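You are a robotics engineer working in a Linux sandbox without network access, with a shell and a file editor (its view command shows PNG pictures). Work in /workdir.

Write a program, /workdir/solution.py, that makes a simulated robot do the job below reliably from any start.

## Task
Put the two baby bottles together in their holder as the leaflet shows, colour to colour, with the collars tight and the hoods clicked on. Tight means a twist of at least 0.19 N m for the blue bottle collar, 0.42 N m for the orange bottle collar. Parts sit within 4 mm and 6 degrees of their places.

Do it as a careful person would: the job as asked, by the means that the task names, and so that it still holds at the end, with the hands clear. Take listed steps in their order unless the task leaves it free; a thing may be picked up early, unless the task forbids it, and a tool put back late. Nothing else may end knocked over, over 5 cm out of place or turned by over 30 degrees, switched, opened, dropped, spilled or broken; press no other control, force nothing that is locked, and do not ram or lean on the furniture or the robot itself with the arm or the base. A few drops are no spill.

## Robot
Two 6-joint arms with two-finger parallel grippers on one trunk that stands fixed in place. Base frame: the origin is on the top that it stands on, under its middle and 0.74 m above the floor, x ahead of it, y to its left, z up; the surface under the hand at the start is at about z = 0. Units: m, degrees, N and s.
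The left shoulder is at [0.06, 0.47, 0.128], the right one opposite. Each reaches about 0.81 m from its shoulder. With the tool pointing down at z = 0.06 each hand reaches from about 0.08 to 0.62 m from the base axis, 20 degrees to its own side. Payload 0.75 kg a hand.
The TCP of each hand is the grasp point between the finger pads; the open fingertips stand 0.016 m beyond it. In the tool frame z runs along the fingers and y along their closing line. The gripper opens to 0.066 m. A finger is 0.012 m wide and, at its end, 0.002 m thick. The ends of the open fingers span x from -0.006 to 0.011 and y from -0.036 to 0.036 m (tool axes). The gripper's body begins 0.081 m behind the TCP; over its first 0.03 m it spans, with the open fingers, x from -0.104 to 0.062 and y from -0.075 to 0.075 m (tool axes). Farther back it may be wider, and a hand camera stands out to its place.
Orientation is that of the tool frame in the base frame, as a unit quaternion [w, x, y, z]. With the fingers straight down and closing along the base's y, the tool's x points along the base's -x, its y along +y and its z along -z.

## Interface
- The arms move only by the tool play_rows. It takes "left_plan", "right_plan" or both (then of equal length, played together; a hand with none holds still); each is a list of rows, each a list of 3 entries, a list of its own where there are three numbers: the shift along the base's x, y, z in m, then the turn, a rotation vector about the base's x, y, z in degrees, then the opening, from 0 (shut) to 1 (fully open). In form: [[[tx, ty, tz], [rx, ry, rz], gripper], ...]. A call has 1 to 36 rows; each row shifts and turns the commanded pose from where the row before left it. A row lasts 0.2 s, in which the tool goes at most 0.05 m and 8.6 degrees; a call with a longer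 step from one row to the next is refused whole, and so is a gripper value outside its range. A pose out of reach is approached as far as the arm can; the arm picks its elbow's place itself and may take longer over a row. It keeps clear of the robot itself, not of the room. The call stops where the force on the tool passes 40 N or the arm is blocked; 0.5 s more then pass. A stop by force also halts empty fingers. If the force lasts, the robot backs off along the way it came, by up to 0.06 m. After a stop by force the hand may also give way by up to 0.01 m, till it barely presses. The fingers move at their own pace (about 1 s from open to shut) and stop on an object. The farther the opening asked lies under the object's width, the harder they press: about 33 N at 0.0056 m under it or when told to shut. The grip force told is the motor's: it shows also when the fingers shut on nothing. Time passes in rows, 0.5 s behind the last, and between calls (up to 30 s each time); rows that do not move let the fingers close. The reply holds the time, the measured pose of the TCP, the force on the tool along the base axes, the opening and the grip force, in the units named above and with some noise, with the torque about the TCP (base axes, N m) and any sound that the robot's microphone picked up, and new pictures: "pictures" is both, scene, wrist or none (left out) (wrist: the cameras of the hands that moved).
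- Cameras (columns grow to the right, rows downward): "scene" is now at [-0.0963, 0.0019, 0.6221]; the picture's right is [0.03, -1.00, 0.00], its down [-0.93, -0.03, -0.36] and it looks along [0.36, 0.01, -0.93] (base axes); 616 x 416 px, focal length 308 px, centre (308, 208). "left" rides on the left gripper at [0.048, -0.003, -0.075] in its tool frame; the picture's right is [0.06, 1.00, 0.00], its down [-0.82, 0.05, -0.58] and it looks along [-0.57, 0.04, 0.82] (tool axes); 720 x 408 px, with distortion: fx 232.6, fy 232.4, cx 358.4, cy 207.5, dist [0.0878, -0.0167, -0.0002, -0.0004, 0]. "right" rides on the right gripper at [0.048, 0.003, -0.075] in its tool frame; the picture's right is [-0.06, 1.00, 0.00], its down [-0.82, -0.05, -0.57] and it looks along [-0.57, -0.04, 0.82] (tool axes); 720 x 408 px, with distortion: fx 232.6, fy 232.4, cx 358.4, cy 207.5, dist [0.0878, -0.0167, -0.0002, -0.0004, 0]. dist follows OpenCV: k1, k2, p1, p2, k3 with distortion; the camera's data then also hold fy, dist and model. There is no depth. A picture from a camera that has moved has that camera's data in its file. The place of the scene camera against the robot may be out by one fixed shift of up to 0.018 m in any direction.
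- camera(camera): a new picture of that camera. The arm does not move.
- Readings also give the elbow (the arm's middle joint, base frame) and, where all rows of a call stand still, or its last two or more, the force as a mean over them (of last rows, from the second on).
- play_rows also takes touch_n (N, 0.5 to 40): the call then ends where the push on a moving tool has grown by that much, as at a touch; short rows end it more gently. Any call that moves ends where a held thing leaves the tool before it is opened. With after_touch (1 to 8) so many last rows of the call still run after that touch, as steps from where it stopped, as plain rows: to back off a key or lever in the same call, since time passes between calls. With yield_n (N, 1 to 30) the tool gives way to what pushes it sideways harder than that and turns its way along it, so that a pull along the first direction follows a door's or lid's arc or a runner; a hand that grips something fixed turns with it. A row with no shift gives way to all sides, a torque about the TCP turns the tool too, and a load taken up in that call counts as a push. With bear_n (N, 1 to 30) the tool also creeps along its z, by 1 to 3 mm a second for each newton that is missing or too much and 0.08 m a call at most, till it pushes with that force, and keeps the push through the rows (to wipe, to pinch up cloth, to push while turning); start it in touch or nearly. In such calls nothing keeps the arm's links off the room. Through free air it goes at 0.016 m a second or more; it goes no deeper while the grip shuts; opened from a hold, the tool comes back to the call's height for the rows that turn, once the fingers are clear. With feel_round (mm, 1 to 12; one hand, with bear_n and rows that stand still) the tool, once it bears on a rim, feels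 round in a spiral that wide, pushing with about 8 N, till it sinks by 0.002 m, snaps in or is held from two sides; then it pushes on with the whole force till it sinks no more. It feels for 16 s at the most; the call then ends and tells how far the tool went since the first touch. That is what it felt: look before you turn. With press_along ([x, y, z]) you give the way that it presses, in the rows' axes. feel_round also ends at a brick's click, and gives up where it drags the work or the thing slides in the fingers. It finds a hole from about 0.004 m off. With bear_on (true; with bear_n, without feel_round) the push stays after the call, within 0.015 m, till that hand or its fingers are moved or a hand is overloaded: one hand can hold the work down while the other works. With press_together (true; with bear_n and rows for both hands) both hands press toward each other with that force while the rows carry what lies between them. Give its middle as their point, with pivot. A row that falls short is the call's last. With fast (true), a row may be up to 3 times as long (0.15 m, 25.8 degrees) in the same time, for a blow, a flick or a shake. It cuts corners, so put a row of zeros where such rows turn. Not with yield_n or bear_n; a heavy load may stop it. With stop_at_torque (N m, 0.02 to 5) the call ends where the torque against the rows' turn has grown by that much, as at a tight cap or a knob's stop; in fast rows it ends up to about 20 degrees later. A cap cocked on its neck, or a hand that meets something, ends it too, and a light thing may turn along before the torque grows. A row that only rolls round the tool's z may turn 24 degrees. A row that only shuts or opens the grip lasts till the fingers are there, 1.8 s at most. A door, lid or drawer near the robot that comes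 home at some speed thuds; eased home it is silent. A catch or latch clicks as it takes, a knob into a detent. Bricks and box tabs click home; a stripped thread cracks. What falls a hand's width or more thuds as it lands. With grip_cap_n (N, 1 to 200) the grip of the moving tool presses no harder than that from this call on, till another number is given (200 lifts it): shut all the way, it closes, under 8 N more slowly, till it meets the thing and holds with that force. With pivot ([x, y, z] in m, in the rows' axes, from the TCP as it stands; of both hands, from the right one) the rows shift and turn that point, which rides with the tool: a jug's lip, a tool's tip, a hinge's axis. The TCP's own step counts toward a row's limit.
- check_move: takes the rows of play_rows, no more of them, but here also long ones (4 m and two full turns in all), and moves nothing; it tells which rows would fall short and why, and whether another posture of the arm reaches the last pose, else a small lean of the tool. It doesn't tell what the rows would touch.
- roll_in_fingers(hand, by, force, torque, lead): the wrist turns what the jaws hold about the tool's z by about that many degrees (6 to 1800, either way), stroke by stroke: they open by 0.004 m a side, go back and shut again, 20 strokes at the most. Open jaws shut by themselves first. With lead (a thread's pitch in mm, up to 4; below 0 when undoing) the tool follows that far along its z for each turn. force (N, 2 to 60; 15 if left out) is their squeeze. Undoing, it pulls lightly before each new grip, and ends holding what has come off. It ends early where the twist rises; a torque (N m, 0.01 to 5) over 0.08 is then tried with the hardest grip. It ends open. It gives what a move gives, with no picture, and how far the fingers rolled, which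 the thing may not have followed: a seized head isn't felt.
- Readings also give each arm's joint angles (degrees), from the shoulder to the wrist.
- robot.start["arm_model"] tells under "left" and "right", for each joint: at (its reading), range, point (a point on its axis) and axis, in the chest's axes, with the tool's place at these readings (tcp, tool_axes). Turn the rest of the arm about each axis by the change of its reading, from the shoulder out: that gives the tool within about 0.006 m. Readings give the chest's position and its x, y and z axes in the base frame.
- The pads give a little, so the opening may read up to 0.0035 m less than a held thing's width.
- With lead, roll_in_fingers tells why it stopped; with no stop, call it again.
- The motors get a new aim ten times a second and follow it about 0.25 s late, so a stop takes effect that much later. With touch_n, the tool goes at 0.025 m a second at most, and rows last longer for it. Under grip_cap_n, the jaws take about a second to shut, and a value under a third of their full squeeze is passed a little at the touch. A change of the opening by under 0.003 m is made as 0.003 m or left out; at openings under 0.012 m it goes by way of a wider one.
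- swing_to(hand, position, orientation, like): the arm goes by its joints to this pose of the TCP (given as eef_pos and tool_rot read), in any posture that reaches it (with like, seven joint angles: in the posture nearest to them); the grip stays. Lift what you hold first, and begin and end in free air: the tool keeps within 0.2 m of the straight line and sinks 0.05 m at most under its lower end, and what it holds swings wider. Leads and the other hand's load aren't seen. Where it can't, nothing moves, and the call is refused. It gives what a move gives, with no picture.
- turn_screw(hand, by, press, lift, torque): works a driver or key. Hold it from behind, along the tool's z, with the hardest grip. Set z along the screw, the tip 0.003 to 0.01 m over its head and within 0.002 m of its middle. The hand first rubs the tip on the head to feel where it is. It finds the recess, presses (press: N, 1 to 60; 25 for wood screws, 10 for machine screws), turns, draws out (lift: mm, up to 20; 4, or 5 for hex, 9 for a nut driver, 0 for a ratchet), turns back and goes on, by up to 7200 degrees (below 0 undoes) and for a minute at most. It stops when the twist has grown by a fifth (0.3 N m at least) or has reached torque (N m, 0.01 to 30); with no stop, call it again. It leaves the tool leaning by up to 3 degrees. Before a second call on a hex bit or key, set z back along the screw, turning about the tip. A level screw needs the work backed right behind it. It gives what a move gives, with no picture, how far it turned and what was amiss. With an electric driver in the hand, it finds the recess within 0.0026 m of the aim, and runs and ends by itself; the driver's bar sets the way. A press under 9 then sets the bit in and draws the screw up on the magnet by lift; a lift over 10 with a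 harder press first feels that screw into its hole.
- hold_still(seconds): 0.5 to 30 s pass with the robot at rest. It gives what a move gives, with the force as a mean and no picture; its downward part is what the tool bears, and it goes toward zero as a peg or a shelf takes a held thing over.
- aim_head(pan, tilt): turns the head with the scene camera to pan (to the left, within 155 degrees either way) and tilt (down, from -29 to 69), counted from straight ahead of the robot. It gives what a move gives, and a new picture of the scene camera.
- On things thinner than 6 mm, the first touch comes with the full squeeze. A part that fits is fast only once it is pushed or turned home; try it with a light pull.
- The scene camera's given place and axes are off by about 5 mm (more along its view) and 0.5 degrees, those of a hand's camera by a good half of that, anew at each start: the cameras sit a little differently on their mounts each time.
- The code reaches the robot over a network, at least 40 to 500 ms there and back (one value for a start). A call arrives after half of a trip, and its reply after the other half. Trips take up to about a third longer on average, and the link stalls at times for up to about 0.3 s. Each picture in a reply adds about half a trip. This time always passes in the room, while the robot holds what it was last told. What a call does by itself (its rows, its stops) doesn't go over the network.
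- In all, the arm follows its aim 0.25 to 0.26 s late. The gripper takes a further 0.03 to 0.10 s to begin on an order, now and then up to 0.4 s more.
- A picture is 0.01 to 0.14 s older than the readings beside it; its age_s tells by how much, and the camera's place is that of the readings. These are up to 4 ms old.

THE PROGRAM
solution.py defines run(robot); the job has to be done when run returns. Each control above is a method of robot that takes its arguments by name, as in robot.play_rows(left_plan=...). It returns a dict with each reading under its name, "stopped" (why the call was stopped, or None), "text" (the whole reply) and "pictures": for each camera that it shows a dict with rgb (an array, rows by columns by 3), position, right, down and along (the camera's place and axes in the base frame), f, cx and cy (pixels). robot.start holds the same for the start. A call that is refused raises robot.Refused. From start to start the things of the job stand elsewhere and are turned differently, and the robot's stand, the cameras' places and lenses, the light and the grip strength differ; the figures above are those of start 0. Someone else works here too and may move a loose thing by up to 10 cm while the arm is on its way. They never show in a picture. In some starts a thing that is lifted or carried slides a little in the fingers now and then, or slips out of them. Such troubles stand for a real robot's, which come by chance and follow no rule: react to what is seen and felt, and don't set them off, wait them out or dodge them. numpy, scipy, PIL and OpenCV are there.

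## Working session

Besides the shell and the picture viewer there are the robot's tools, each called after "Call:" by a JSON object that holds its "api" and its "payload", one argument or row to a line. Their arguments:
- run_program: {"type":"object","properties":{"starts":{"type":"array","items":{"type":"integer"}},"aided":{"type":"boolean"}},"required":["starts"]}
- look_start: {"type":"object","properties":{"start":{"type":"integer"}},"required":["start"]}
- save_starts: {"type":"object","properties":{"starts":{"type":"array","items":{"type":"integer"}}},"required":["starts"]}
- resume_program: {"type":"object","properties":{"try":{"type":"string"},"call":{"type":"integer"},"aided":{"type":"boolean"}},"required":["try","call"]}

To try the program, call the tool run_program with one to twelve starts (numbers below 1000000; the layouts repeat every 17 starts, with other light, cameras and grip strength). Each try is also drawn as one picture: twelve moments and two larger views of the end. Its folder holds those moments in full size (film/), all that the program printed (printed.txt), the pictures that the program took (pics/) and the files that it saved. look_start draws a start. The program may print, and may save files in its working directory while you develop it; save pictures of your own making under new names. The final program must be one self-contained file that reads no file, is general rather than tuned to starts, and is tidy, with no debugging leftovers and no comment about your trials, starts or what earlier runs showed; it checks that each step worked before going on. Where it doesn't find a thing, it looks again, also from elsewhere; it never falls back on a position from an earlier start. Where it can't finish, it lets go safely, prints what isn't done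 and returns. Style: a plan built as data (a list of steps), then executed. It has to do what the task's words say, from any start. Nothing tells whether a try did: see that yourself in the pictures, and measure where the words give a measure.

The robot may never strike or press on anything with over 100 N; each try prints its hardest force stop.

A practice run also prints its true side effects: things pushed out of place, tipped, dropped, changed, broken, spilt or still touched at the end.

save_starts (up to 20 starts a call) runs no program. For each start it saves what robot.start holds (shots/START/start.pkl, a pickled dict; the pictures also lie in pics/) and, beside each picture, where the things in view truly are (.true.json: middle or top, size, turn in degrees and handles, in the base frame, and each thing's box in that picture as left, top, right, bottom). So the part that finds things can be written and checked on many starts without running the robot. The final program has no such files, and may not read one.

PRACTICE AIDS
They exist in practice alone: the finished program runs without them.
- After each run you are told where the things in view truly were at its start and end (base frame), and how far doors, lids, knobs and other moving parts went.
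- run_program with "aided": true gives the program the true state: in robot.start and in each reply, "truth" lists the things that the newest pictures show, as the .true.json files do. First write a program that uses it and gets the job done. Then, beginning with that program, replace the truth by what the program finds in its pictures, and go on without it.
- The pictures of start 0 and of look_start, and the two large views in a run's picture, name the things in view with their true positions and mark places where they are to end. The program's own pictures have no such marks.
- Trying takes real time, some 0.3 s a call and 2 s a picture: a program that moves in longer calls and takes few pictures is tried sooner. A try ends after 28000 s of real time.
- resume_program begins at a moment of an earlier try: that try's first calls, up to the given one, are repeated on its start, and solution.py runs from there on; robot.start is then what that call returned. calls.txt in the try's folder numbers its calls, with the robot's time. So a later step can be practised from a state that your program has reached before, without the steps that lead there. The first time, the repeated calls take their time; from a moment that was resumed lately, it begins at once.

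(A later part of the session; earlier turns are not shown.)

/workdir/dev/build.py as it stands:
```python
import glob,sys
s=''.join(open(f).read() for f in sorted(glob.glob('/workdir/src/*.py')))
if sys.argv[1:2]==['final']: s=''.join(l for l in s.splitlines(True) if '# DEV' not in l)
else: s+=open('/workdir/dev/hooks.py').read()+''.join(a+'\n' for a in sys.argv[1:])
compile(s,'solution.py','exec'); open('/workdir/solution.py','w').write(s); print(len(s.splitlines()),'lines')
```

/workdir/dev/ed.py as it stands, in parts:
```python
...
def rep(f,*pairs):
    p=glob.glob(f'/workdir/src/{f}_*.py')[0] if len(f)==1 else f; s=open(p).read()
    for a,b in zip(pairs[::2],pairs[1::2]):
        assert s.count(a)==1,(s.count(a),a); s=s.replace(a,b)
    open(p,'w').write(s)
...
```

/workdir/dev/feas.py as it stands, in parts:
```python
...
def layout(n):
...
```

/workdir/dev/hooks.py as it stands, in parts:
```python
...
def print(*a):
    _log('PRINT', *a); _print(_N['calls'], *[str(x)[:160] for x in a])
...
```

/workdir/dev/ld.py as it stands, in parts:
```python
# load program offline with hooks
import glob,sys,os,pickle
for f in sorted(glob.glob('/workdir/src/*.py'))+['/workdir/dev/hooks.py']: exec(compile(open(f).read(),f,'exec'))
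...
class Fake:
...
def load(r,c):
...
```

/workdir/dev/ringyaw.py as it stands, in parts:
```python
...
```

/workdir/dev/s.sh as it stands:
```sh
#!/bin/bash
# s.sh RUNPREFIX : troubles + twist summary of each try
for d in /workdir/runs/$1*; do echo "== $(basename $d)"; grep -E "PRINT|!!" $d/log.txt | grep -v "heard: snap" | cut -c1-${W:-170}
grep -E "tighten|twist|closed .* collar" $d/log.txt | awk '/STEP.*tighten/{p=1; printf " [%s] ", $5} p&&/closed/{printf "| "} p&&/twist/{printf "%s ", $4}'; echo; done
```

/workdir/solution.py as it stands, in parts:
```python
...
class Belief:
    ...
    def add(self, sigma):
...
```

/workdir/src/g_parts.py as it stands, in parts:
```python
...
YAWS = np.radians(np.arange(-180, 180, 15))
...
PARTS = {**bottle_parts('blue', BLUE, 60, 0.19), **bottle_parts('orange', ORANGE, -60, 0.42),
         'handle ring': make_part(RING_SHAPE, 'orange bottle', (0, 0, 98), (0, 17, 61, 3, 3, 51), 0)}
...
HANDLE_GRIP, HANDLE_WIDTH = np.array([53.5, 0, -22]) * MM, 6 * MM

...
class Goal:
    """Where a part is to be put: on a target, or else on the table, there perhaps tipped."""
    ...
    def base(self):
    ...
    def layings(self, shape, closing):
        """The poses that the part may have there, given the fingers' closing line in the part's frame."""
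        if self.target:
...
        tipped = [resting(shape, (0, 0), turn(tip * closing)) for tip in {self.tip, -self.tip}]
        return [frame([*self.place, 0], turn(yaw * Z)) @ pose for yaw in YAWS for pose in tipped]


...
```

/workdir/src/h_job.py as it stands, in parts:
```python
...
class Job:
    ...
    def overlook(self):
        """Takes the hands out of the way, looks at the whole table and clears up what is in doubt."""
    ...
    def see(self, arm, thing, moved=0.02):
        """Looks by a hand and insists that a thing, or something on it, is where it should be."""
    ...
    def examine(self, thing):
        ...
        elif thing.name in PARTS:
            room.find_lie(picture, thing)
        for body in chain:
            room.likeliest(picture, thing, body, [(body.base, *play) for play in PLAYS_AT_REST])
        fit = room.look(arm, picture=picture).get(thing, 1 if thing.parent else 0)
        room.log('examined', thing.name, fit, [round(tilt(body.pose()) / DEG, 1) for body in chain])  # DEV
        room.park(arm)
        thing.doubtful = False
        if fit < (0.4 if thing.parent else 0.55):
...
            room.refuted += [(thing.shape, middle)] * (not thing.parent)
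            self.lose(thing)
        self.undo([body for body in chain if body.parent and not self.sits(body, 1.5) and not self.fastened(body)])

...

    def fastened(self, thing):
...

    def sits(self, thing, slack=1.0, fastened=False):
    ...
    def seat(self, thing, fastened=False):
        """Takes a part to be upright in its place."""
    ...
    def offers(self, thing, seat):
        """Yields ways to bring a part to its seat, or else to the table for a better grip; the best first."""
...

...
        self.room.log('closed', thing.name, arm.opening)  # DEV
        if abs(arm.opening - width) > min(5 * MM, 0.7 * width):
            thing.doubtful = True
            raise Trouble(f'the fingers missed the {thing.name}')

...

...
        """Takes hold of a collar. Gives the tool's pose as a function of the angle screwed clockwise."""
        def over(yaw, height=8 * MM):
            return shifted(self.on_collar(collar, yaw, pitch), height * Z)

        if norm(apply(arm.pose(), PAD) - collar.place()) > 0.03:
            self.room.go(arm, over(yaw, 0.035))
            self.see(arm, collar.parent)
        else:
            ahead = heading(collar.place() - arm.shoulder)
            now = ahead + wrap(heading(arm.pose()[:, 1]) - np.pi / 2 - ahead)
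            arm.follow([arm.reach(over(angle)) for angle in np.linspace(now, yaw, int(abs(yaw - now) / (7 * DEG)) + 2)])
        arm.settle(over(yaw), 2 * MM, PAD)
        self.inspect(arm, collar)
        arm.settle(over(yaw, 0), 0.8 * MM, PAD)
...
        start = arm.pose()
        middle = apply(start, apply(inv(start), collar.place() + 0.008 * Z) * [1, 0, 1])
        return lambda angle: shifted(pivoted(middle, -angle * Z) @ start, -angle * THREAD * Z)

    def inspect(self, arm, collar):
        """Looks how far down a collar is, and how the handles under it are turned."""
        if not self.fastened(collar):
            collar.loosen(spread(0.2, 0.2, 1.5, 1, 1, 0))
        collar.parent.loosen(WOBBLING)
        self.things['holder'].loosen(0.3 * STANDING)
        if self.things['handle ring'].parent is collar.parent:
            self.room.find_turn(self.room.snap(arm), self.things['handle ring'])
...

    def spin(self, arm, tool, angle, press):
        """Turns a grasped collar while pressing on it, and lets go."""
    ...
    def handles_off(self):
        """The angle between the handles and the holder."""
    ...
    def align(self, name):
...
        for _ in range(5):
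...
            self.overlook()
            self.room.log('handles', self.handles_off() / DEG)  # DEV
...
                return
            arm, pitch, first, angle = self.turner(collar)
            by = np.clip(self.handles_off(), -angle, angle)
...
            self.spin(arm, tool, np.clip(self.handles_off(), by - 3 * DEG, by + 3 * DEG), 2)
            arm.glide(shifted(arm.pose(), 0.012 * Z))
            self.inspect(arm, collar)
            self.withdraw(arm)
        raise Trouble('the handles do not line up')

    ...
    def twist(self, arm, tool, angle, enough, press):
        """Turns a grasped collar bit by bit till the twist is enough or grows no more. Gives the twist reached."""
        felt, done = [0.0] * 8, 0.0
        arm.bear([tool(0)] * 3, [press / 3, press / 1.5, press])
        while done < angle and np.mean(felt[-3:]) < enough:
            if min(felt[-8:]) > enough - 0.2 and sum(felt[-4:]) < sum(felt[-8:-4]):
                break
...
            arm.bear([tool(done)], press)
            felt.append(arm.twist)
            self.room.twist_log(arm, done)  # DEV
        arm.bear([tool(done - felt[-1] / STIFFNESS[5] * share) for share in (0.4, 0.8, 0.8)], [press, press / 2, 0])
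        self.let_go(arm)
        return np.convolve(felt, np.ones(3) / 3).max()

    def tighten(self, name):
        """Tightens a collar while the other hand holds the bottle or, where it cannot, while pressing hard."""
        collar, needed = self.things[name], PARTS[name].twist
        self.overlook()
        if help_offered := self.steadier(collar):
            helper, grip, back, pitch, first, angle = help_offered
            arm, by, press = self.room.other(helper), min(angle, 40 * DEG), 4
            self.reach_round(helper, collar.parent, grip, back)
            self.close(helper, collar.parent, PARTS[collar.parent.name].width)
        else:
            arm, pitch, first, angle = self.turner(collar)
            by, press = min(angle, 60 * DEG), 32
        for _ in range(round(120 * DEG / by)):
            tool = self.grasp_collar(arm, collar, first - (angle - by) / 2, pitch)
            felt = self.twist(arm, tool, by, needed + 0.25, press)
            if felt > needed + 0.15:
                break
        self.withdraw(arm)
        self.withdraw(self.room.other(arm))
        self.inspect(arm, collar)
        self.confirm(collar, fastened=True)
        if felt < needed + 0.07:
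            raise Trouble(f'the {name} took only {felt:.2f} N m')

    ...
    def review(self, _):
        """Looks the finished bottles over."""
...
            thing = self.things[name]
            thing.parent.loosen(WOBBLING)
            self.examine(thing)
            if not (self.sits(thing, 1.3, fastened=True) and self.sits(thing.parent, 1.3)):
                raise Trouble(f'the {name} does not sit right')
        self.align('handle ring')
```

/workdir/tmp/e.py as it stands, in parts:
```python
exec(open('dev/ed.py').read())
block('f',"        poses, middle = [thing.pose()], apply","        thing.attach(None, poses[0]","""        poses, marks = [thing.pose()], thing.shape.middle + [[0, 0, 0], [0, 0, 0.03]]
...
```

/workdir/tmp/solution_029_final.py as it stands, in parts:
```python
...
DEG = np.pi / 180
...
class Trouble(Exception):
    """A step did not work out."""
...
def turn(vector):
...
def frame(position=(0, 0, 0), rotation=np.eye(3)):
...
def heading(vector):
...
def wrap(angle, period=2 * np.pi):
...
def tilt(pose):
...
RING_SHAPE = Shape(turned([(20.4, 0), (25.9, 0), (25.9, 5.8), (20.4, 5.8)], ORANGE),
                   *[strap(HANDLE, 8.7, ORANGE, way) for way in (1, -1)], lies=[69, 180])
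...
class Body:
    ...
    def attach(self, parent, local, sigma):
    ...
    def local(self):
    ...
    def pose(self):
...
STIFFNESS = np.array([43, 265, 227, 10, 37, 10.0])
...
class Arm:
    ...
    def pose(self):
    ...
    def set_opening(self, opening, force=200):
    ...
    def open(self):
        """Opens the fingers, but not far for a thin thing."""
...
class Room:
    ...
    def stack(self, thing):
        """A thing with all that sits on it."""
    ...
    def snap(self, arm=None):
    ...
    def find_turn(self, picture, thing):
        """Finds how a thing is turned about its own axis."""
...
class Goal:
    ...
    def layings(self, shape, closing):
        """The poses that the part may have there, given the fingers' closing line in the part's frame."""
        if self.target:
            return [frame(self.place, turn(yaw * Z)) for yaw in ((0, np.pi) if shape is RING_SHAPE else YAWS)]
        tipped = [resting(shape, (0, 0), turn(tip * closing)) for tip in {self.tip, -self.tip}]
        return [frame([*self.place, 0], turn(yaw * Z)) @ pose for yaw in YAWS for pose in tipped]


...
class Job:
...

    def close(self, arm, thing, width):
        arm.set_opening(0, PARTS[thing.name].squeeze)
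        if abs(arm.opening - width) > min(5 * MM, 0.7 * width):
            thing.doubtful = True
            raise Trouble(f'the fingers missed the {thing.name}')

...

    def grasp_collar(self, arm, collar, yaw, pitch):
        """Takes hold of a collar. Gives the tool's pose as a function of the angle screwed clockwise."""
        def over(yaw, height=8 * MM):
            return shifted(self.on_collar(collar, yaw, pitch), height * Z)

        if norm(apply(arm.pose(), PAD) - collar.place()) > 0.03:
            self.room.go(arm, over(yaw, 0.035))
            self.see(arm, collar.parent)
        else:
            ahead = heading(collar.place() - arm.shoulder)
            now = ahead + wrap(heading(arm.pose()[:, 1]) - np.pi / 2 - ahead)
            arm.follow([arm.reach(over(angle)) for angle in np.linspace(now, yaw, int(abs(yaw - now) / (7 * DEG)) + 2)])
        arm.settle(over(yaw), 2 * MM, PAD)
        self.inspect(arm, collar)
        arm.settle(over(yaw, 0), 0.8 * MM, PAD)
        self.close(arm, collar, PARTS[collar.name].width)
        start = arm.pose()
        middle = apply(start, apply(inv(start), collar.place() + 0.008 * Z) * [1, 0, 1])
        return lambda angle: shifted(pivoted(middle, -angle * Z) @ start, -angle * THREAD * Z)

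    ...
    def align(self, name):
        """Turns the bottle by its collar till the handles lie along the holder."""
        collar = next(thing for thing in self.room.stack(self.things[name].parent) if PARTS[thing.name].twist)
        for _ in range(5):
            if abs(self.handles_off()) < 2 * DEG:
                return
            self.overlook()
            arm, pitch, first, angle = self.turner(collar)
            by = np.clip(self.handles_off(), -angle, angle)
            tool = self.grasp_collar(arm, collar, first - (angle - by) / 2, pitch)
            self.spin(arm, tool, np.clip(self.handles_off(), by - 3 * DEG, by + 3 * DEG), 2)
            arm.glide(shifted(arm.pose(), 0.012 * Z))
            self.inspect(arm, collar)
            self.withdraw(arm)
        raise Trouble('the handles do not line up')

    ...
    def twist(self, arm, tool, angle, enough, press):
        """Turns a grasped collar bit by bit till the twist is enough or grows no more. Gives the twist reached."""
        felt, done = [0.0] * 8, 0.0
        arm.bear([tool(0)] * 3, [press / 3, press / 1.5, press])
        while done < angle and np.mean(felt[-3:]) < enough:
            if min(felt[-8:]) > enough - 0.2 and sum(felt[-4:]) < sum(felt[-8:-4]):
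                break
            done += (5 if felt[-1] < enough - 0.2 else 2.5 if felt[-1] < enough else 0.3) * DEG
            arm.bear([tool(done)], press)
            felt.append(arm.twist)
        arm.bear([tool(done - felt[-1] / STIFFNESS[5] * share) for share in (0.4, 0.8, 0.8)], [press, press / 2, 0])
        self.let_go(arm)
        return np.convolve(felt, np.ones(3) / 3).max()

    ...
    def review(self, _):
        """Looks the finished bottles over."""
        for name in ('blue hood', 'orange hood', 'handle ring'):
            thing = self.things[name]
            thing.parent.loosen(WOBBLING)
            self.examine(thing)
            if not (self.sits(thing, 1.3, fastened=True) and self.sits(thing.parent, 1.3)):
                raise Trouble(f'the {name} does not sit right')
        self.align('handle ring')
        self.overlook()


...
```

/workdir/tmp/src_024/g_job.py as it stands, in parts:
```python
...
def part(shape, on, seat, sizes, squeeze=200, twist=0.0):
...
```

View /workdir/tmp/m.png

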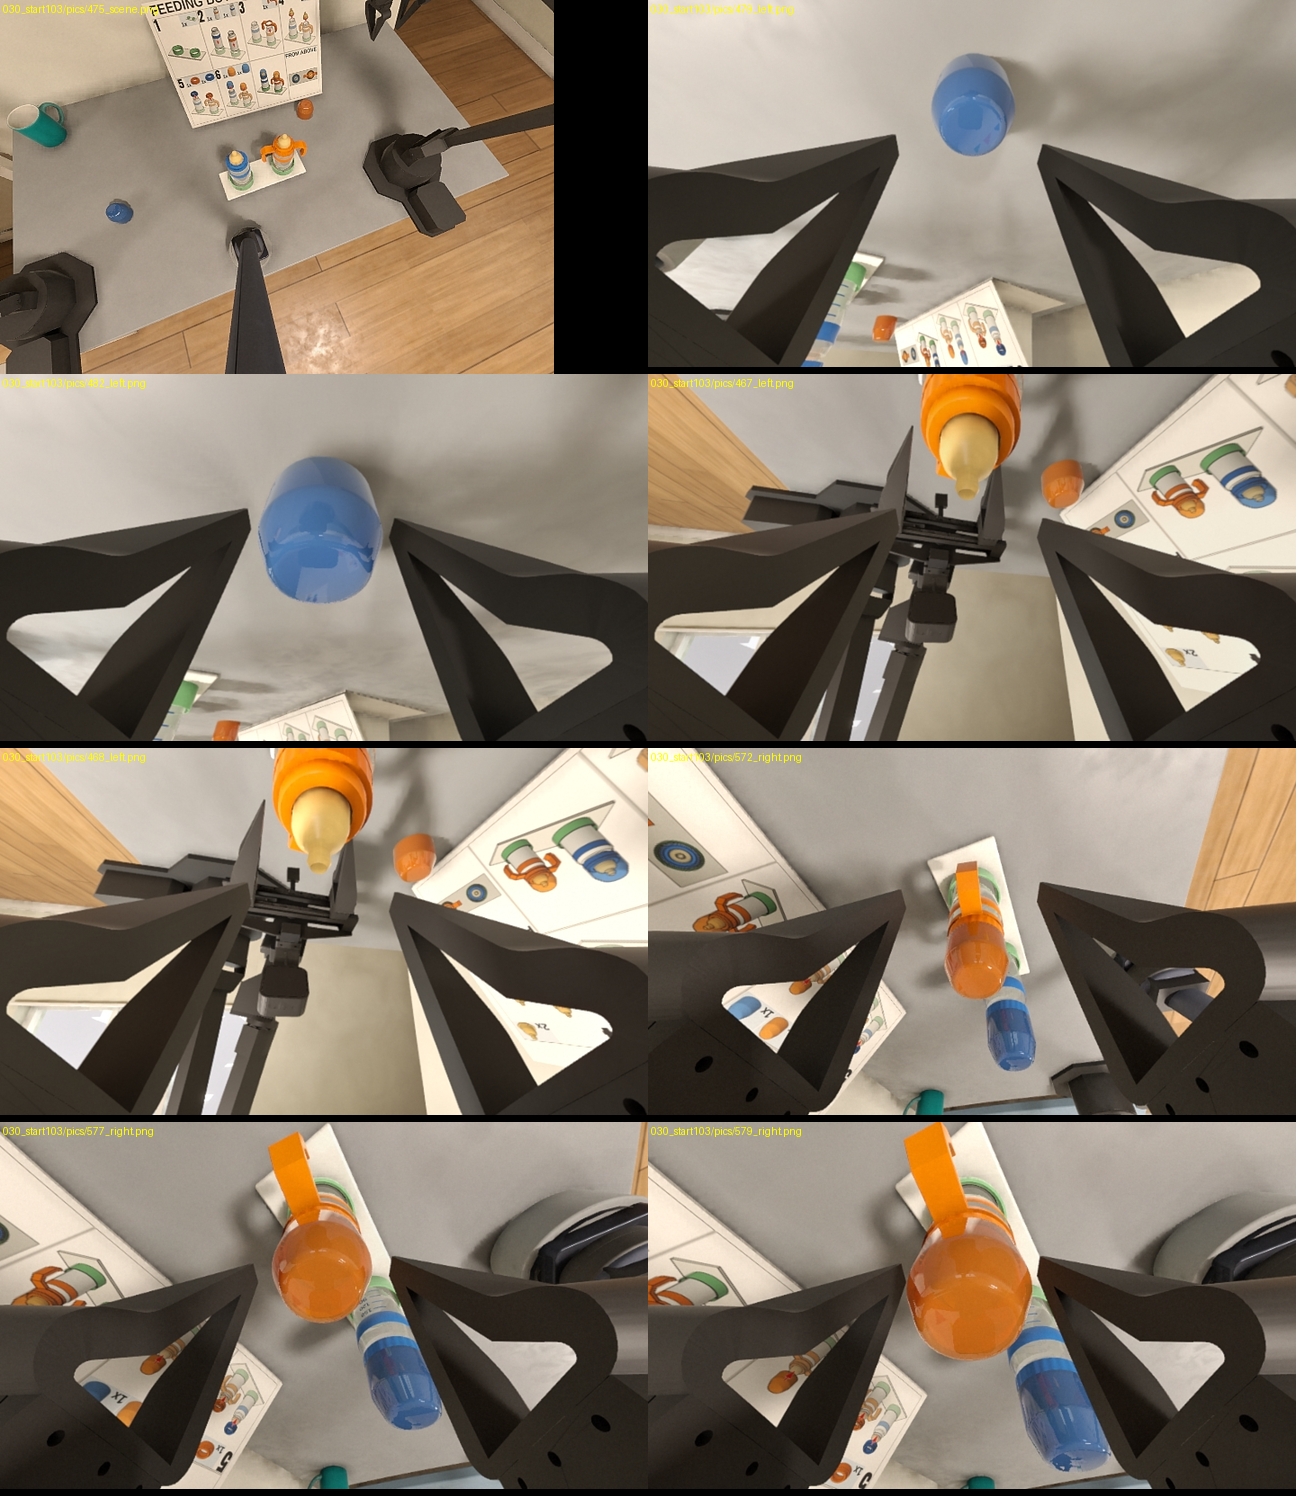

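```bash
cd /workdir && cat dev/ed.py && cat > tmp/e1.py <<'EOF'
exec(open('dev/ed.py').read())
rep('g', '''            return [frame(self.place, turn(yaw * Z)) for yaw in ((0, np.pi) if shape is RING_SHAPE else YAWS)]
''', '''            along_holder = np.array([0, np.pi]) - heading(self.target.local()[:, 0])
            return [frame(self.place, turn(yaw * Z)) for yaw in (along_holder if shape is RING_SHAPE else YAWS)]
''',
'''HANDLE_GRIP, HANDLE_WIDTH =''', '''CAUGHT_UNDER = {'blue teat': 'blue collar', 'orange teat': 'orange collar', 'handle ring': 'orange collar'}
HANDLE_GRIP, HANDLE_WIDTH =''')
rep('h', '''    def fastened(self, thing):
        return any(step.name == thing.name and step.action in ('screw', 'click') for step in self.done)
''', '''    def fastened(self, thing):
        """Whether a part is screwed or clicked on, or caught under a collar that is."""
        name = CAUGHT_UNDER.get(thing.name, thing.name)
        return any(step.name == name and step.action in ('screw', 'click') for step in self.done)
''',
'''        if fit < (0.4 if thing.parent else 0.55):
''', '''        if fit < (0.4 if thing.parent else 0.55):
            if thing.name in CAUGHT_UNDER and self.fastened(thing):
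                raise Trouble(f'the {thing.name} does not show')
''',
'''    def close(self, arm, thing, width):
        arm.set_opening(0, PARTS[thing.name].squeeze)
''', '''    def close(self, arm, thing, width, squeeze=None):
        arm.set_opening(0, squeeze or PARTS[thing.name].squeeze)
''',
'''    def grasp_collar(self, arm, collar, yaw, pitch):''', '''    def grasp_collar(self, arm, collar, yaw, pitch, squeeze=None):''',
'''        self.close(arm, collar, PARTS[collar.name].width)
''', '''        self.close(arm, collar, PARTS[collar.name].width, squeeze)
''',
'''            self.room.find_turn(self.room.snap(arm), self.things['handle ring'])
        self.see(arm, collar)
''', '''            self.room.find_turn(self.room.snap(arm), self.things['handle ring'])
        self.see(arm, collar.parent if self.fastened(collar) else collar)
''',
'''        """Turns the bottle by its collar till the handles lie along the holder."""
        collar = next(thing for thing in self.room.stack(self.things[name].parent) if PARTS[thing.name].twist)
        for _ in range(5):
            self.room.log('handles', self.handles_off() / DEG)  # DEV
            if abs(self.handles_off()) < 2 * DEG:
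                return
            self.overlook()
''', '''        """Turns the bottle by its collar till a look at the whole ring shows the handles along the holder."""
        ring, collar = self.things[name], self.things[CAUGHT_UNDER[name]]
        for _ in range(5):
            self.room.log('handles before', self.handles_off() / DEG)  # DEV
            ring.doubtful = True
            self.overlook()
            self.room.log('handles', self.handles_off() / DEG)  # DEV
            if abs(self.handles_off()) < 2.5 * DEG:
                return
''',
'''            tool = self.grasp_collar(arm, collar, first - (angle - by) / 2, pitch)
            self.spin(arm, tool, np.clip''', '''            tool = self.grasp_collar(arm, collar, first - (angle - by) / 2, pitch, squeeze=15)
            self.spin(arm, tool, np.clip''',
'''            done += (5 if felt[-1] < enough - 0.2 else 2.5 if felt[-1] < enough else 0.3) * DEG
''', '''            done += (1.55 * enough - max(felt[-1], 0.1)) / STIFFNESS[5] if felt[-1] < enough else 0.3 * DEG
''',
'''        for name in ('blue hood', 'orange hood', 'handle ring'):''', '''        for name in ('blue hood', 'orange hood'):''',
'''        self.align('handle ring')
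        self.overlook()
''', '''        self.align('handle ring')
''')
EOF
python3 tmp/e1.py && diff -r src tmp/src_029 | grep -c '^[<>]' && export OMP_NUM_THREADS=1 OPENBLAS_NUM_THREADS=1 && python3 dev/build.py && sed -n 1,60p dev/feas.py
```

```text
import glob
def rep(f,*pairs):
    p=glob.glob(f'/workdir/src/{f}_*.py')[0] if len(f)==1 else f; s=open(p).read()
    for a,b in zip(pairs[::2],pairs[1::2]):
        assert s.count(a)==1,(s.count(a),a); s=s.replace(a,b)
    open(p,'w').write(s)
def block(f,start,end,new):
    p=glob.glob(f'/workdir/src/{f}_*.py')[0] if len(f)==1 else f; s=open(p).read()
    assert s.count(start)==1,(s.count(start),start); i=s.index(start); j=s.index(end,i+len(start)); open(p,'w').write(s[:i]+new+s[j:])
37
2010 lines
# feasibility of choose / turner / steadier / stance on all layouts
exec(open('/workdir/dev/ld.py').read())
import json,time
Room.log=lambda s,*a: None
def layout(n):
    rb=Fake(); rb.start=pickle.load(open(f'/workdir/shots/{n}/start.pkl','rb')); job=Job(rb)
    T={}
    for f in glob.glob(f'/workdir/shots/{n}/pics/000_*.true.json'):
        for t in json.load(open(f))['things']: T[(t['name'],tuple(t['centre']))]=t
    teats=sorted([t for t in T.values() if 'teat' in t['name']],key=lambda t:-t['centre'][1])
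    for t in T.values():
        k=key(t['name']); k={'ring':'handle ring'}.get(k,k)
        if k=='teat': k=['blue teat','orange teat'][teats.index(t)]
        b=job.room.leaflet if k=='leaflet' else job.things[k]; P=true_pose(t)
        if k=='holder' and P[1,0]<0: P=P@frame(rotation=turn(np.pi*Z))
        b.attach(None,P,np.zeros(6))
    for a in job.arms:
        a.read=a.reach(frame(a.shoulder + [0.24, -0.04 * a.side, 0.14], pointing(-10 * DEG * a.side))); a.load=a.weight(a.read); a.aim=a.read
    job.room.park=lambda a:None
    return job
if __name__=='__main__':
  for n in map(int,sys.argv[1:]):
    job=layout(n); print('== layout',n,'holder',job.things['holder'].place()[:2]/MM,round(heading(job.things['holder'].pose()[:,0])/DEG),'missing',[k for k,t in job.things.items() if not t.known])
    for step in PLAN:
        t0=time.time(); thing=job.things.get(step.name); o=''
        try:
            if step.action=='fit':
                part=PARTS[step.name]; seat=Goal(job.things[part.on], part.seat + part.rest * Z, 0, part.entry - part.rest, part.clear - part.rest)
                if thing.known:
                    r=next(job.offers(thing,seat),None)
                    o='NONE' if r is None else f'{r[0]:.1f} {r[1].hand} pitch {180-tilt(r[2])/DEG:.0f}'+('' if r[3] is seat else f' RELAY {r[3].place}')
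                    if r and r[0]<1.5: o=''
                thing.attach(seat.target,frame(part.seat),np.zeros(6))
            elif step.action=='screw':
                a,p,f,an=job.turner(thing); o=f'{a.hand} pitch {p/DEG:.0f} angle {an/DEG:.0f}'
            elif step.action=='tighten':
                h,g,b,p,f,an=job.steadier(thing); o=f'helper {h.hand} pitch {180-tilt(g)/DEG:.0f} lean {p/DEG:.0f} angle {an/DEG:.0f}'
            elif step.action=='click':
                a,P=job.stance(apply(thing.pose(),0.044*Z),FINGERTIP,job.column(thing)); o=f'{a.hand} pitch {180-tilt(P)/DEG:.0f}'
            elif step.action=='review':
                for k in ('blue hood', 'orange hood', 'handle ring','blue bottle','holder'):
                    th=job.things[k]; a,P=job.stance(apply(th.pose(), th.shape.coloured.mean(0)), IN_VIEW + 0.04 * Z * (len(job.room.stack(th)) > 1)); o+=f' {a.hand[0]}{180-tilt(P)/DEG:.0f}'
        except Trouble as e: o+=f' TROUBLE {e}'
        if o: print('  ',step.action,step.name,o,f'({time.time()-t0:.1f}s)')
```

```bash
cd /workdir && export OMP_NUM_THREADS=1 OPENBLAS_NUM_THREADS=1 && cat > dev/feasring.py <<'EOF'
import sys
s=open('/workdir/dev/feas.py').read().split("if __name__")[0]; exec(s)
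for n in range(17):
    job=layout(n)
    for k in ('blue bottle','orange bottle'): job.things[k].attach(job.things['holder'],frame(PARTS[k].seat,turn(0.7*Z)),np.zeros(6))
    thing=job.things['handle ring']; part=PARTS[thing.name]; seat=Goal(job.things[part.on], part.seat + part.rest * Z, 0, part.entry - part.rest, part.clear - part.rest)
    if not thing.known: print(n,'unknown'); continue
    r=next(job.offers(thing,seat),None)
    print(n,'NONE' if r is None else f'{r[0]:.1f} {r[1].hand} pitch {180-tilt(r[2])/DEG:.0f}'+('' if r[3] is seat else f' RELAY {r[3].place}'), [round(wrap(heading((seat.base()@l)[:,0])-heading(job.things['holder'].pose()[:,0]),np.pi)/DEG) for l in seat.layings(RING_SHAPE,Y)])
EOF
python3 dev/feasring.py; python3 dev/build.py "TRIES=dict.fromkeys(TRIES,4)" "PLAN=[s for s in PLAN if s.action!='align']"
```

```text
0 0.1 right pitch 0 [0, 0]
1 0.1 right pitch 0 [0, 0]
2 0.0 right pitch 0 [0, 0]
3 0.1 right pitch 0 [0, 0]
4 0.9 right pitch 20 [0, 0]
5 0.0 right pitch 0 [0, 0]
6 0.2 right pitch 10 [0, 0]
7 0.4 right pitch 10 [0, 0]
8 0.1 right pitch 10 [0, 0]
9 2.2 right pitch 0 RELAY [0.16 0.  ] [0, 0]
10 0.3 right pitch 10 [0, 0]
11 1.0 left pitch 30 [0, 0]
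12 0.1 right pitch 0 [0, 0]
13 0.7 right pitch 20 [0, 0]
14 0.0 right pitch 0 [0, 0]
15 0.2 right pitch 0 [0, 0]
16 0.3 right pitch 10 [0, 0]
2012 lines
```

Call:
{"api": "run_program", "payload": {
  "starts": [103,4,9,11],
  "aided": true
}}

```text
start 103: the program ran to its end; ended at 1066 s after 535 calls; force stops 0; side effects: none; picture: runs/031_start103/film.png
truly, at the start (base frame, m): bottle holder middle [0.188, -0.098, 0.015], turned -89.0 degrees; blue baby bottle middle [0.07, 0.126, 0.058], turned 123.0 degrees; bottle teat middle [0.064, 0.237, 0.021], turned -154.0 degrees; orange baby bottle middle [0.309, -0.204, 0.058], turned -161.0 degrees; bottle teat middle [0.075, -0.242, 0.021], turned -31.0 degrees; orange handle ring middle [0.246, -0.494, 0.025], turned 132.0 degrees; blue bottle collar middle [0.119, -0.329, 0.009], turned -84.0 degrees; blue bottle hood middle [0.208, 0.282, 0.022], turned 79.0 degrees; orange bottle collar middle [0.296, 0.14, 0.009], turned -34.0 degrees; orange bottle hood middle [0.333, -0.29, 0.022], turned -177.0 degrees; mug middle [0.53, 0.42, 0.048], turned -50.0 degrees; leaflet middle [0.487, -0.166, 0.133], turned -92.0 degrees
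truly, at the end (base frame, m): bottle holder middle [0.187, -0.098, 0.015], turned -89.0 degrees; blue baby bottle middle [0.186, -0.038, 0.064], turned 68.0 degrees; orange baby bottle middle [0.189, -0.158, 0.064], turned -146.0 degrees; bottle teat middle [0.189, -0.158, 0.137], turned -66.0 degrees; orange handle ring middle [0.189, -0.158, 0.085], turned -90.0 degrees; blue bottle collar middle [0.186, -0.038, 0.119], turned -167.0 degrees; blue bottle hood middle [0.186, -0.038, 0.143], turned 62.0 degrees; orange bottle collar middle [0.189, -0.158, 0.118], turned -49.0 degrees; orange bottle hood middle [0.189, -0.158, 0.143], turned -85.0 degrees; mug middle [0.53, 0.42, 0.048], turned -50.0 degrees; leaflet middle [0.487, -0.166, 0.133], turned -92.0 degrees
535 Both bottles are put together.
535 pics 122 real 1256 cpu 67

start 4: the program ran to its end; ended at 1148 s after 571 calls; force stops 0; side effects: none; picture: runs/031_start4/film.png
truly, at the start (base frame, m): bottle holder middle [0.185, 0.138, 0.015], turned -86.0 degrees; blue baby bottle middle [0.292, -0.033, 0.058], turned 179.0 degrees; bottle teat middle [0.209, 0.512, 0.021], turned -112.0 degrees; orange baby bottle middle [0.15, -0.247, 0.058], turned -159.0 degrees; bottle teat middle [0.091, -0.006, 0.021], turned -169.0 degrees; orange handle ring middle [-0.011, -0.218, 0.025], turned -105.0 degrees; blue bottle collar middle [0.272, -0.197, 0.009], turned 49.0 degrees; blue bottle hood middle [0.295, 0.242, 0.022], turned 37.0 degrees; orange bottle collar middle [0.286, 0.354, 0.009], turned -19.0 degrees; orange bottle hood middle [0.085, -0.118, 0.022], turned -115.0 degrees; leaflet middle [0.491, 0.051, 0.133], turned -96.0 degrees; mug middle [0.53,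 0.62, 0.048], turned -50.0 degrees
truly, at the end (base frame, m): bottle holder middle [0.185, 0.139, 0.015], turned -87.0 degrees; blue baby bottle middle [0.183, 0.201, 0.064], turned 93.0 degrees; orange baby bottle middle [0.189, 0.08, 0.064], turned -152.0 degrees; orange handle ring middle [0.188, 0.08, 0.085], turned -87.0 degrees; blue bottle collar middle [0.183, 0.201, 0.119], turned -45.0 degrees; blue bottle hood middle [0.183, 0.201, 0.143], turned 8.0 degrees; orange bottle collar middle [0.189, 0.08, 0.118], turned -53.0 degrees; orange bottle hood middle [0.189, 0.08, 0.143], turned -37.0 degrees; mug middle [0.53, 0.62, 0.048], turned -50.0 degrees
189 Trying to fit the blue collar: the blue collar has moved
571 Both bottles are put together.
571 pics 125 real 1346 cpu 62

start 9: the program ran to its end; ended at 1033 s after 526 calls; force stops 0; side effects: none; picture: runs/031_start9/film.png
truly, at the start (base frame, m): bottle holder middle [0.286, 0.189, 0.015], turned 75.0 degrees; blue baby bottle middle [0.153, 0.044, 0.058], turned -18.0 degrees; bottle teat middle [0.171, 0.226, 0.021], turned 68.0 degrees; orange baby bottle middle [0.0, -0.104, 0.058], turned -147.0 degrees; bottle teat middle [0.308, -0.166, 0.021], turned 43.0 degrees; orange handle ring middle [0.216, -0.392, 0.025], turned -32.0 degrees; blue bottle collar middle [0.214, -0.119, 0.009], turned 79.0 degrees; blue bottle hood middle [0.13, 0.331, 0.022], turned -143.0 degrees; orange bottle collar middle [0.064, 0.093, 0.009], turned 162.0 degrees; orange bottle hood middle [0.096, -0.266, 0.022], turned 133.0 degrees; leaflet middle [0.486, 0.006, 0.133], turned -86.0 degrees; mug middle [0.53, 0.57, 0.048], turned -50.0 degrees
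truly, at the end (base frame, m): bottle holder middle [0.285, 0.19, 0.015], turned 74.0 degrees; blue baby bottle middle [0.301, 0.247, 0.064], turned -67.0 degrees; orange baby bottle middle [0.268, 0.133, 0.064], turned -169.0 degrees; orange handle ring middle [0.268, 0.133, 0.085], turned -106.0 degrees; blue bottle collar middle [0.301, 0.247, 0.119], turned 32.0 degrees; blue bottle hood middle [0.301, 0.247, 0.143], turned -149.0 degrees; orange bottle collar middle [0.268, 0.133, 0.118], turned -158.0 degrees; orange bottle hood middle [0.268, 0.133, 0.143], turned -175.0 degrees; mug middle [0.53, 0.57, 0.048], turned -50.0 degrees
526 Both bottles are put together.
526 pics 122 real 1206 cpu 59

start 11: the program ran to its end; ended at 1123 s after 536 calls; force stops 0; side effects: none; picture: runs/031_start11/film.png
truly, at the start (base frame, m): bottle holder middle [0.178, 0.141, 0.015], turned -77.0 degrees; blue baby bottle middle [0.019, 0.143, 0.058], turned -141.0 degrees; bottle teat middle [-0.003, 0.281, 0.021], turned 168.0 degrees; orange baby bottle middle [0.311, 0.117, 0.058], turned 106.0 degrees; bottle teat middle [0.097, -0.04, 0.021], turned -61.0 degrees; orange handle ring middle [0.024, -0.151, 0.025], turned -113.0 degrees; blue bottle collar middle [0.233, -0.345, 0.009], turned -120.0 degrees; blue bottle hood middle [0.298, 0.251, 0.022], turned -3.0 degrees; orange bottle collar middle [0.174, 0.33, 0.009], turned 176.0 degrees; orange bottle hood middle [0.277, -0.227, 0.022], turned 119.0 degrees; leaflet middle [0.469, 0.185, 0.133], turned -94.0 degrees; mug middle [0.53, 0.62, 0.048], turned -50.0 degrees
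truly, at the end (base frame, m): bottle holder middle [0.178, 0.141, 0.015], turned -77.0 degrees; blue baby bottle middle [0.164, 0.2, 0.064], turned -168.0 degrees; orange baby bottle middle [0.192, 0.082, 0.064], turned 88.0 degrees; orange handle ring middle [0.192, 0.082, 0.085], turned -77.0 degrees; blue bottle collar middle [0.164, 0.2, 0.119], turned -85.0 degrees; blue bottle hood middle [0.164, 0.2, 0.143], turned -26.0 degrees; orange bottle collar middle [0.192, 0.082, 0.118], turned 141.0 degrees; orange bottle hood middle [0.192, 0.082, 0.143], turned -179.0 degrees; leaflet middle [0.469, 0.185, 0.133], turned -94.0 degrees; mug middle [0.53, 0.62, 0.048], turned -50.0 degrees
536 Both bottles are put together.
536 pics 123 real 1267 cpu 60
```

```bash
cd /workdir; cp -r src tmp/src_031; dev/s.sh 031 | cut -c1-260; grep -h "handles" runs/031_start*/log.txt | tr '\n' ';'; echo; python3 dev/ringyaw.py 031 | cut -c1-400
```

```text
== 031_start103
535 PRINT Both bottles are put together.
535 PRINT pics 122 real 1256 cpu 67
 [blue] | 0.34 0.41 0.4 0.43 0.4 0.42 0.57  [orange] | 0.65 0.62 0.66 0.55 0.39 0.77 0.7 0.65 | 
== 031_start11
536 PRINT Both bottles are put together.
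536 PRINT pics 123 real 1267 cpu 60
 [blue] | 0.39 0.18 0.42 0.38 0.39 0.41 0.46 0.45  [orange] | 0.59 0.81 0.71 | 
== 031_start4
189 PRINT Trying to fit the blue collar: the blue collar has moved
571 PRINT Both bottles are put together.
571 PRINT pics 125 real 1346 cpu 62
 [blue] | 0.31 0.39 0.38 0.36 0.41 0.51 0.57  [orange] | 0.61 0.69 0.7 0.64 | 
== 031_start9
526 PRINT Both bottles are put together.
526 PRINT pics 122 real 1206 cpu 59
 [blue] | 0.36 0.38 0.4 0.42 0.38 0.36 0.43 0.46 0.29  [orange] | 0.61 0.69 0.56 0.51 0.73 0.73 0.72 | 
508 handles before -65.54;514 handles -65.5;528 handles before -0.1259;535 handles -0.05257;509 handles before -31.99;515 handles -31.96;529 handles before -0.3019;536 handles -0.1216;539 handles before -65.72;545 handles -65.91;564 handles before 0.08768;571 handles -0.3141;499 handles before -37.84;505 handles -37.94;519 handles before -1.046;526 handles -0.6864;
start103 [' 7.9'] fitbt:0 scroc:-5 -11 -55 tigoc:-67 revwp:-1
start11 [' 7.7'] fitbt:0 fitoc:2 scroc:-6 -11 -32 revwp:0
start4 [' 8.2'] fitbt:-5 scroc:-9 -14 -65 revwp:0
start9 [' 7.6'] fitbt:0 fitoc:-3 scroc:-7 -11 -25 tigoc:-38 revwp:0
```

```bash
cd /workdir && cat > dev/relyaw.py <<'EOF'
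# collar yaw minus bottle yaw at the start of each later step
import sys,glob,pickle,re
for d in sorted(glob.glob(f'/workdir/runs/{sys.argv[1]}_start*')):
    steps=[(int(l.split()[0]),l.split()[3][:3]+l.split()[4][0]) for l in open(d+'/log.txt') if ' STEP ' in l]
    F=sorted(int(re.findall(r'(\d+)\.pkl',f)[0]) for f in glob.glob(d+'/st/[0-9]*.pkl')); out={'blue':[],'orange':[]}
    for c in F:
        T={t['name']:t for t in pickle.load(open(f'{d}/st/{c}.pkl','rb'))['truth'] or []}
        for col in out:
            a,b=T.get(col+' bottle collar'),T.get(col+' baby bottle')
            if a and b and 0.11<a['centre'][2]<0.1205 and abs(a['centre'][0]-b['centre'][0])<.003:
                v=round((a['yaw']-b['yaw'])%360); s=[n for k,n in steps if k<c][-1]
                if not out[col] or abs(out[col][-1][1]-v)>1: out[col].append((s,v))
    print(d.split('_')[-1],*[col+' '+' '.join(f'{s}:{v}' for s,v in o)+' |' for col,o in out.items()])
EOF
python3 dev/relyaw.py 031; python3 dev/relyaw.py 029; python3 dev/build.py final; awk 'length>120{print FILENAME":"FNR": "length}' solution.py; python3 -m pyflakes solution.py 2>&1 | head; python3 - <<'EOF'
import ast,re,collections
s=open('/workdir/solution.py').read(); t=ast.parse(s)
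words=collections.Counter(re.findall(r'[A-Za-z_]\w*',s))
names=set()
for n in ast.walk(t):
    if isinstance(n,(ast.FunctionDef,ast.ClassDef)): names.add(n.name)
    elif isinstance(n,ast.Name) and isinstance(n.ctx,ast.Store): names.add(n.id)
    elif isinstance(n,ast.Attribute) and isinstance(n.ctx,ast.Store): names.add(n.attr)
    elif isinstance(n,ast.alias): names.add(n.asname or n.name)
print('used once:',[n for n in names if words[n]==1])
for f in ast.walk(t):
    if isinstance(f,ast.FunctionDef):
        st={n.id for n in ast.walk(f) if isinstance(n,ast.Name) and isinstance(n.ctx,ast.Store)}|{a.arg for a in f.args.args}
        ld={n.id for n in ast.walk(f) if isinstance(n,ast.Name) and isinstance(n.ctx,ast.Load)}
        if st-ld-{'_','self'}: print(f.name,st-ld-{'_','self'})
EOF
```

```text
start103 blue scrb:135 tigb:125 | orange scro:101 tigo:98 |
start11 blue scrb:93 tigb:83 | orange scro:56 tigo:53 |
start4 blue scrb:232 tigb:222 | orange scro:101 fito:99 |
start9 blue scrb:99 | orange scro:14 tigo:11 |
start12 blue scrb:199 tigb:187 | orange scro:186 |
start17 blue scrb:64 tigb:55 | orange scro:21 tigo:17 |
start18 blue scrb:167 tigb:154 | orange scro:98 tigo:94 |
start19 blue scrb:58 tigb:47 | orange scro:36 tigo:33 |
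start20 blue scrb:92 tigb:85 | orange scro:262 tigo:260 |
start21 blue scrb:242 tigb:232 | orange scro:98 tigo:94 |
start22 blue scrb:304 tigb:293 | orange scro:209 tigo:204 |
start23 blue scrb:165 | orange scro:194 tigo:191 |
start24 blue scrb:302 tigb:291 | orange scro:170 tigo:131 tigo:119 |
start25 blue scrb:212 tigb:199 | orange scro:186 tigo:183 |
start26 blue scrb:103 tigb:94 | orange scro:17 tigo:14 |
start33 blue scrb:183 tigb:174 | orange scro:285 tigo:281 |
1875 lines
solution.py:591: 121
solution.py:645: 122
solution.py:676: 123
solution.py:841: 122
solution.py:955: 122
solution.py:1051: 122
solution.py:1365: 122
solution.py:1421: 122
solution.py:1491: 122
solution.py:1493: 121
python3.13: No module named pyflakes
used once: []
choose {'cost'}
```

```bash
cd /workdir && grep -n "STEP" runs/031_start9/log.txt | cut -c1-60 | sed -n 7,14p; grep "twist\|turner" runs/031_start9/log.txt | cut -c1-150 | head -22; python3 - <<'EOF'
import pickle,glob,re
d='/workdir/runs/031_start9'
F=sorted(int(re.findall(r'(\d+)\.pkl',f)[0]) for f in glob.glob(d+'/st/[0-9]*.pkl'))
T={t['name']:t for t in pickle.load(open(f'{d}/st/{F[-1]}.pkl','rb'))['truth']}
print(T['blue bottle collar'])
last=None
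for c in F:
    T={t['name']:t for t in pickle.load(open(f'{d}/st/{c}.pkl','rb'))['truth']}
    a,b=T.get('blue bottle collar'),T.get('blue baby bottle')
    if a and b and a['centre'][2]>.11 and (a['yaw'],b['yaw'])!=last: print(c,a['yaw'],b['yaw'],(a['yaw']-b['yaw'])%360,a['centre'][2]); last=a['yaw'],b['yaw']
EOF
grep "twist" runs/031_start4/log.txt | cut -c1-150 | head -16
```

```text
170:179 STEP 6 fit blue collar pics 47 t 338.9 cpu 18.92
195:213 STEP 7 screw blue collar pics 54 t 405 cpu 21.78
215:245 STEP 8 fit orange collar pics 60 t 493.9 cpu 23.53
244:274 STEP 9 screw orange collar pics 67 t 549.8 cpu 26.71
272:311 STEP 11 tighten blue collar pics 77 t 644.5 cpu 32.7
293:335 STEP 12 tighten orange collar pics 81 t 685 cpu 34.9
322:374 STEP 14 fit blue hood pics 89 t 751.8 cpu 40.75
351:405 STEP 15 click blue hood pics 96 t 812.5 cpu 44.3
215 turner left 0 111.6 310
276 turner left 0 96.12 310
314 turner left 0 111.5 310
323   twist 3.335 0.36 j6 -0.3788 other 0.01 F [4.49, -5.55, 34.56] [297.4, 245.9, 130.4]
324   twist 5.18 0.38 j6 -0.4338 other -0.04 F [4.24, -5.6, 34.83] [297.3, 246.0, 130.4]
325   twist 6.91 0.4 j6 -0.4328 other 0.05 F [4.33, -5.29, 34.82] [297.2, 246.0, 130.4]
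326   twist 8.526 0.42 j6 -0.4206 other 0.03 F [3.73, -5.68, 34.76] [297.2, 246.0, 130.3]
327   twist 10.03 0.38 j6 -0.3861 other 0.02 F [4.06, -4.99, 34.74] [297.1, 246.0, 130.3]
328   twist 11.76 0.36 j6 -0.4288 other 0.02 F [4.15, -5.61, 34.3] [297.0, 246.0, 130.3]
329   twist 13.6 0.43 j6 -0.4918 other 0.03 F [4.69, -5.9, 34.44] [297.2, 245.9, 130.3]
330   twist 15.05 0.46 j6 -0.4754 other -0.01 F [4.17, -5.84, 34.19] [297.2, 245.8, 130.3]
331   twist 15.35 0.29 j6 -0.3313 other 0.01 F [4.32, -5.52, 34.0] [297.2, 245.8, 130.3]
361   twist 5.377 0.61 j6 -0.7008 other -0.38 F [1.79, -4.8, 3.83] [265.0, 132.5, 130.1]
362   twist 7.832 0.69 j6 -0.6774 other -0.41 F [-1.87, 1.68, 0.48] [264.9, 132.8, 130.1]
363   twist 8.132 0.56 j6 -0.6581 other -0.4 F [-1.62, 1.75, -0.39] [264.9, 132.8, 130.1]
364   twist 10.87 0.51 j6 -0.5396 other -0.38 F [-1.54, 0.41, 0.36] [264.5, 132.4, 130.1]
365   twist 13.9 0.73 j6 -0.8145 other -0.51 F [-2.19, 1.8, -0.29] [264.9, 132.7, 130.1]
366   twist 14.2 0.73 j6 -0.7958 other -0.49 F [-2.13, 2.08, 0.09] [264.9, 132.6, 130.2]
367   twist 14.5 0.72 j6 -0.7633 other -0.52 F [-2.52, 2.14, 0.18] [264.9, 132.8, 130.2]
505 turner left 0 96.11 310
{'name': 'blue bottle collar', 'centre': [0.301, 0.247, 0.119], 'size': [0.05, 0.05, 0.017], 'yaw': 32.0, 'tilt': 0, 'foot_top_z': [0.11, 0.127]}
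198 108.0 10.0 98.0 0.178
212 108.0 9.0 99.0 0.127
228 -153.0 5.0 202.0 0.124
237 -53.0 2.0 305.0 0.121
244 46.0 -53.0 99.0 0.119
335 32.0 -66.0 98.0 0.119
404 32.0 -67.0 99.0 0.119
381   twist 3.335 0.31 j6 0.1653 other -0.1 F [1.92, 7.2, 4.92] [178.2, 196.9, 131.7]
382   twist 5.466 0.39 j6 0.2172 other -0.27 F [2.48, 12.29, 6.36] [177.8, 196.8, 131.7]
383   twist 7.139 0.38 j6 0.2692 other -0.37 F [0.66, 1.22, 2.39] [177.4, 196.7, 131.8]
384   twist 8.869 0.36 j6 0.2347 other -0.2 F [0.93, 4.41, 5.28] [176.6, 196.1, 132.0]
385   twist 10.71 0.41 j6 0.3485 other -0.35 F [-1.43, -15.8, 0.0] [176.4, 195.9, 132.0]
386   twist 12.27 0.51 j6 0.414 other -0.39 F [-0.91, -16.29, 0.21] [175.9, 195.7, 131.9]
387   twist 12.57 0.57 j6 0.4408 other -0.32 F [-1.11, -16.78, -0.01] [175.4, 195.5, 132.0]
423   twist 5.377 0.61 j6 0.6001 other -0.42 F [1.23, 2.48, 4.02] [183.0, 81.0, 132.5]
424   twist 7.832 0.69 j6 0.7427 other -0.45 F [2.43, 6.5, 6.04] [182.6, 80.5, 132.4]
425   twist 8.132 0.7 j6 0.7062 other -0.71 F [3.09, 11.49, 6.35] [182.5, 80.4, 132.7]
426   twist 8.432 0.64 j6 0.6763 other -0.69 F [0.75, 0.04, 0.64] [182.2, 80.3, 132.8]
```

```bash
cd /workdir && grep -l "twist.*coll" runs/*/log.txt 2>/dev/null | head; cat > dev/relyaw.py <<'EOF'
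# collar yaw minus bottle yaw, counted clockwise from its landing, minus 720
import sys,glob,pickle,re
for d in sorted(glob.glob(f'/workdir/runs/{sys.argv[1]}_start*')):
    steps=[(int(l.split()[0]),l.split()[3][:3]+l.split()[4][0]+l.split()[5][0]) for l in open(d+'/log.txt') if ' STEP ' in l]
    F=sorted(int(re.findall(r'(\d+)\.pkl',f)[0]) for f in glob.glob(d+'/st/[0-9]*.pkl')); out={'blue':{},'orange':{}}
    for c in F:
        T={t['name']:t for t in pickle.load(open(f'{d}/st/{c}.pkl','rb'))['truth'] or []}
        past=[n for k,n in steps if k<c]
        for col in out:
            a,b=T.get(col+' bottle collar'),T.get(col+' baby bottle')
            if a and b and 0.11<a['centre'][2]<0.1275 and abs(a['centre'][0]-b['centre'][0])<.003:
                t='tig'+col[0]+'c'
                ph='land' if a['centre'][2]>.1265 else 'tight' if t in past[:-1] else 'screwed' if 'scr'+col[0]+'c' in past[:-1] and t not in past else None
                if ph: out[col].setdefault(ph,set()).add((a['yaw'],b['yaw']))
    o=d.split('_')[-1]
    for col,O in out.items():
        if 'land' in O:
            a,b=sorted(O['land'])[0]; z=a-b; m={k:sum((z-(a-b)+180)%360-180 for a,b in v)/len(v) for k,v in O.items()}
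            o+=f'  {col} '+' '.join(f'{k} {v-m["land"]:.1f}' for k,v in m.items() if k!='land')
    print(o)
EOF
python3 dev/relyaw.py 031; python3 dev/relyaw.py 029; python3 dev/relyaw.py 027
```

```text
runs/024_start1/log.txt
runs/024_start2/log.txt
runs/024_start3/log.txt
runs/024_start4/log.txt
runs/025_start0/log.txt
runs/025_start9/log.txt
start103  blue screwed -10.0 tight 0.0
start11  blue screwed -10.0 tight 0.0
start4  blue screwed -11.0 tight -0.7
start9  blue screwed 0.0 tight 0.5
start12  blue screwed -12.0 tight 0.0
start17  blue screwed -9.0 tight 0.0
start18  blue screwed -13.3 tight -0.5
start19  blue screwed -12.0 tight -0.5
start20  blue screwed -7.0 tight 0.5
start21  blue screwed -10.5 tight -0.5
start22  blue screwed -11.0 tight 0.0
start23  blue screwed -0.5 tight 0.0
start24  blue screwed -10.0 tight 0.5
start25  blue screwed -12.0 tight 1.0
start26  blue screwed -10.0 tight -1.0
start33  blue screwed -10.5 tight -1.0
start10  blue screwed -7.0 tight -1.0
start11  blue screwed -9.0 tight 0.5
start12  blue screwed -12.0 tight -1.0
start13  blue screwed -7.0 tight 0.0
start14  blue screwed -15.0 tight -1.5
start15  blue screwed -10.0 tight -5.5
start6  blue screwed -6.0 tight 0.5
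start8  blue screwed -11.5 tight -3.0
```

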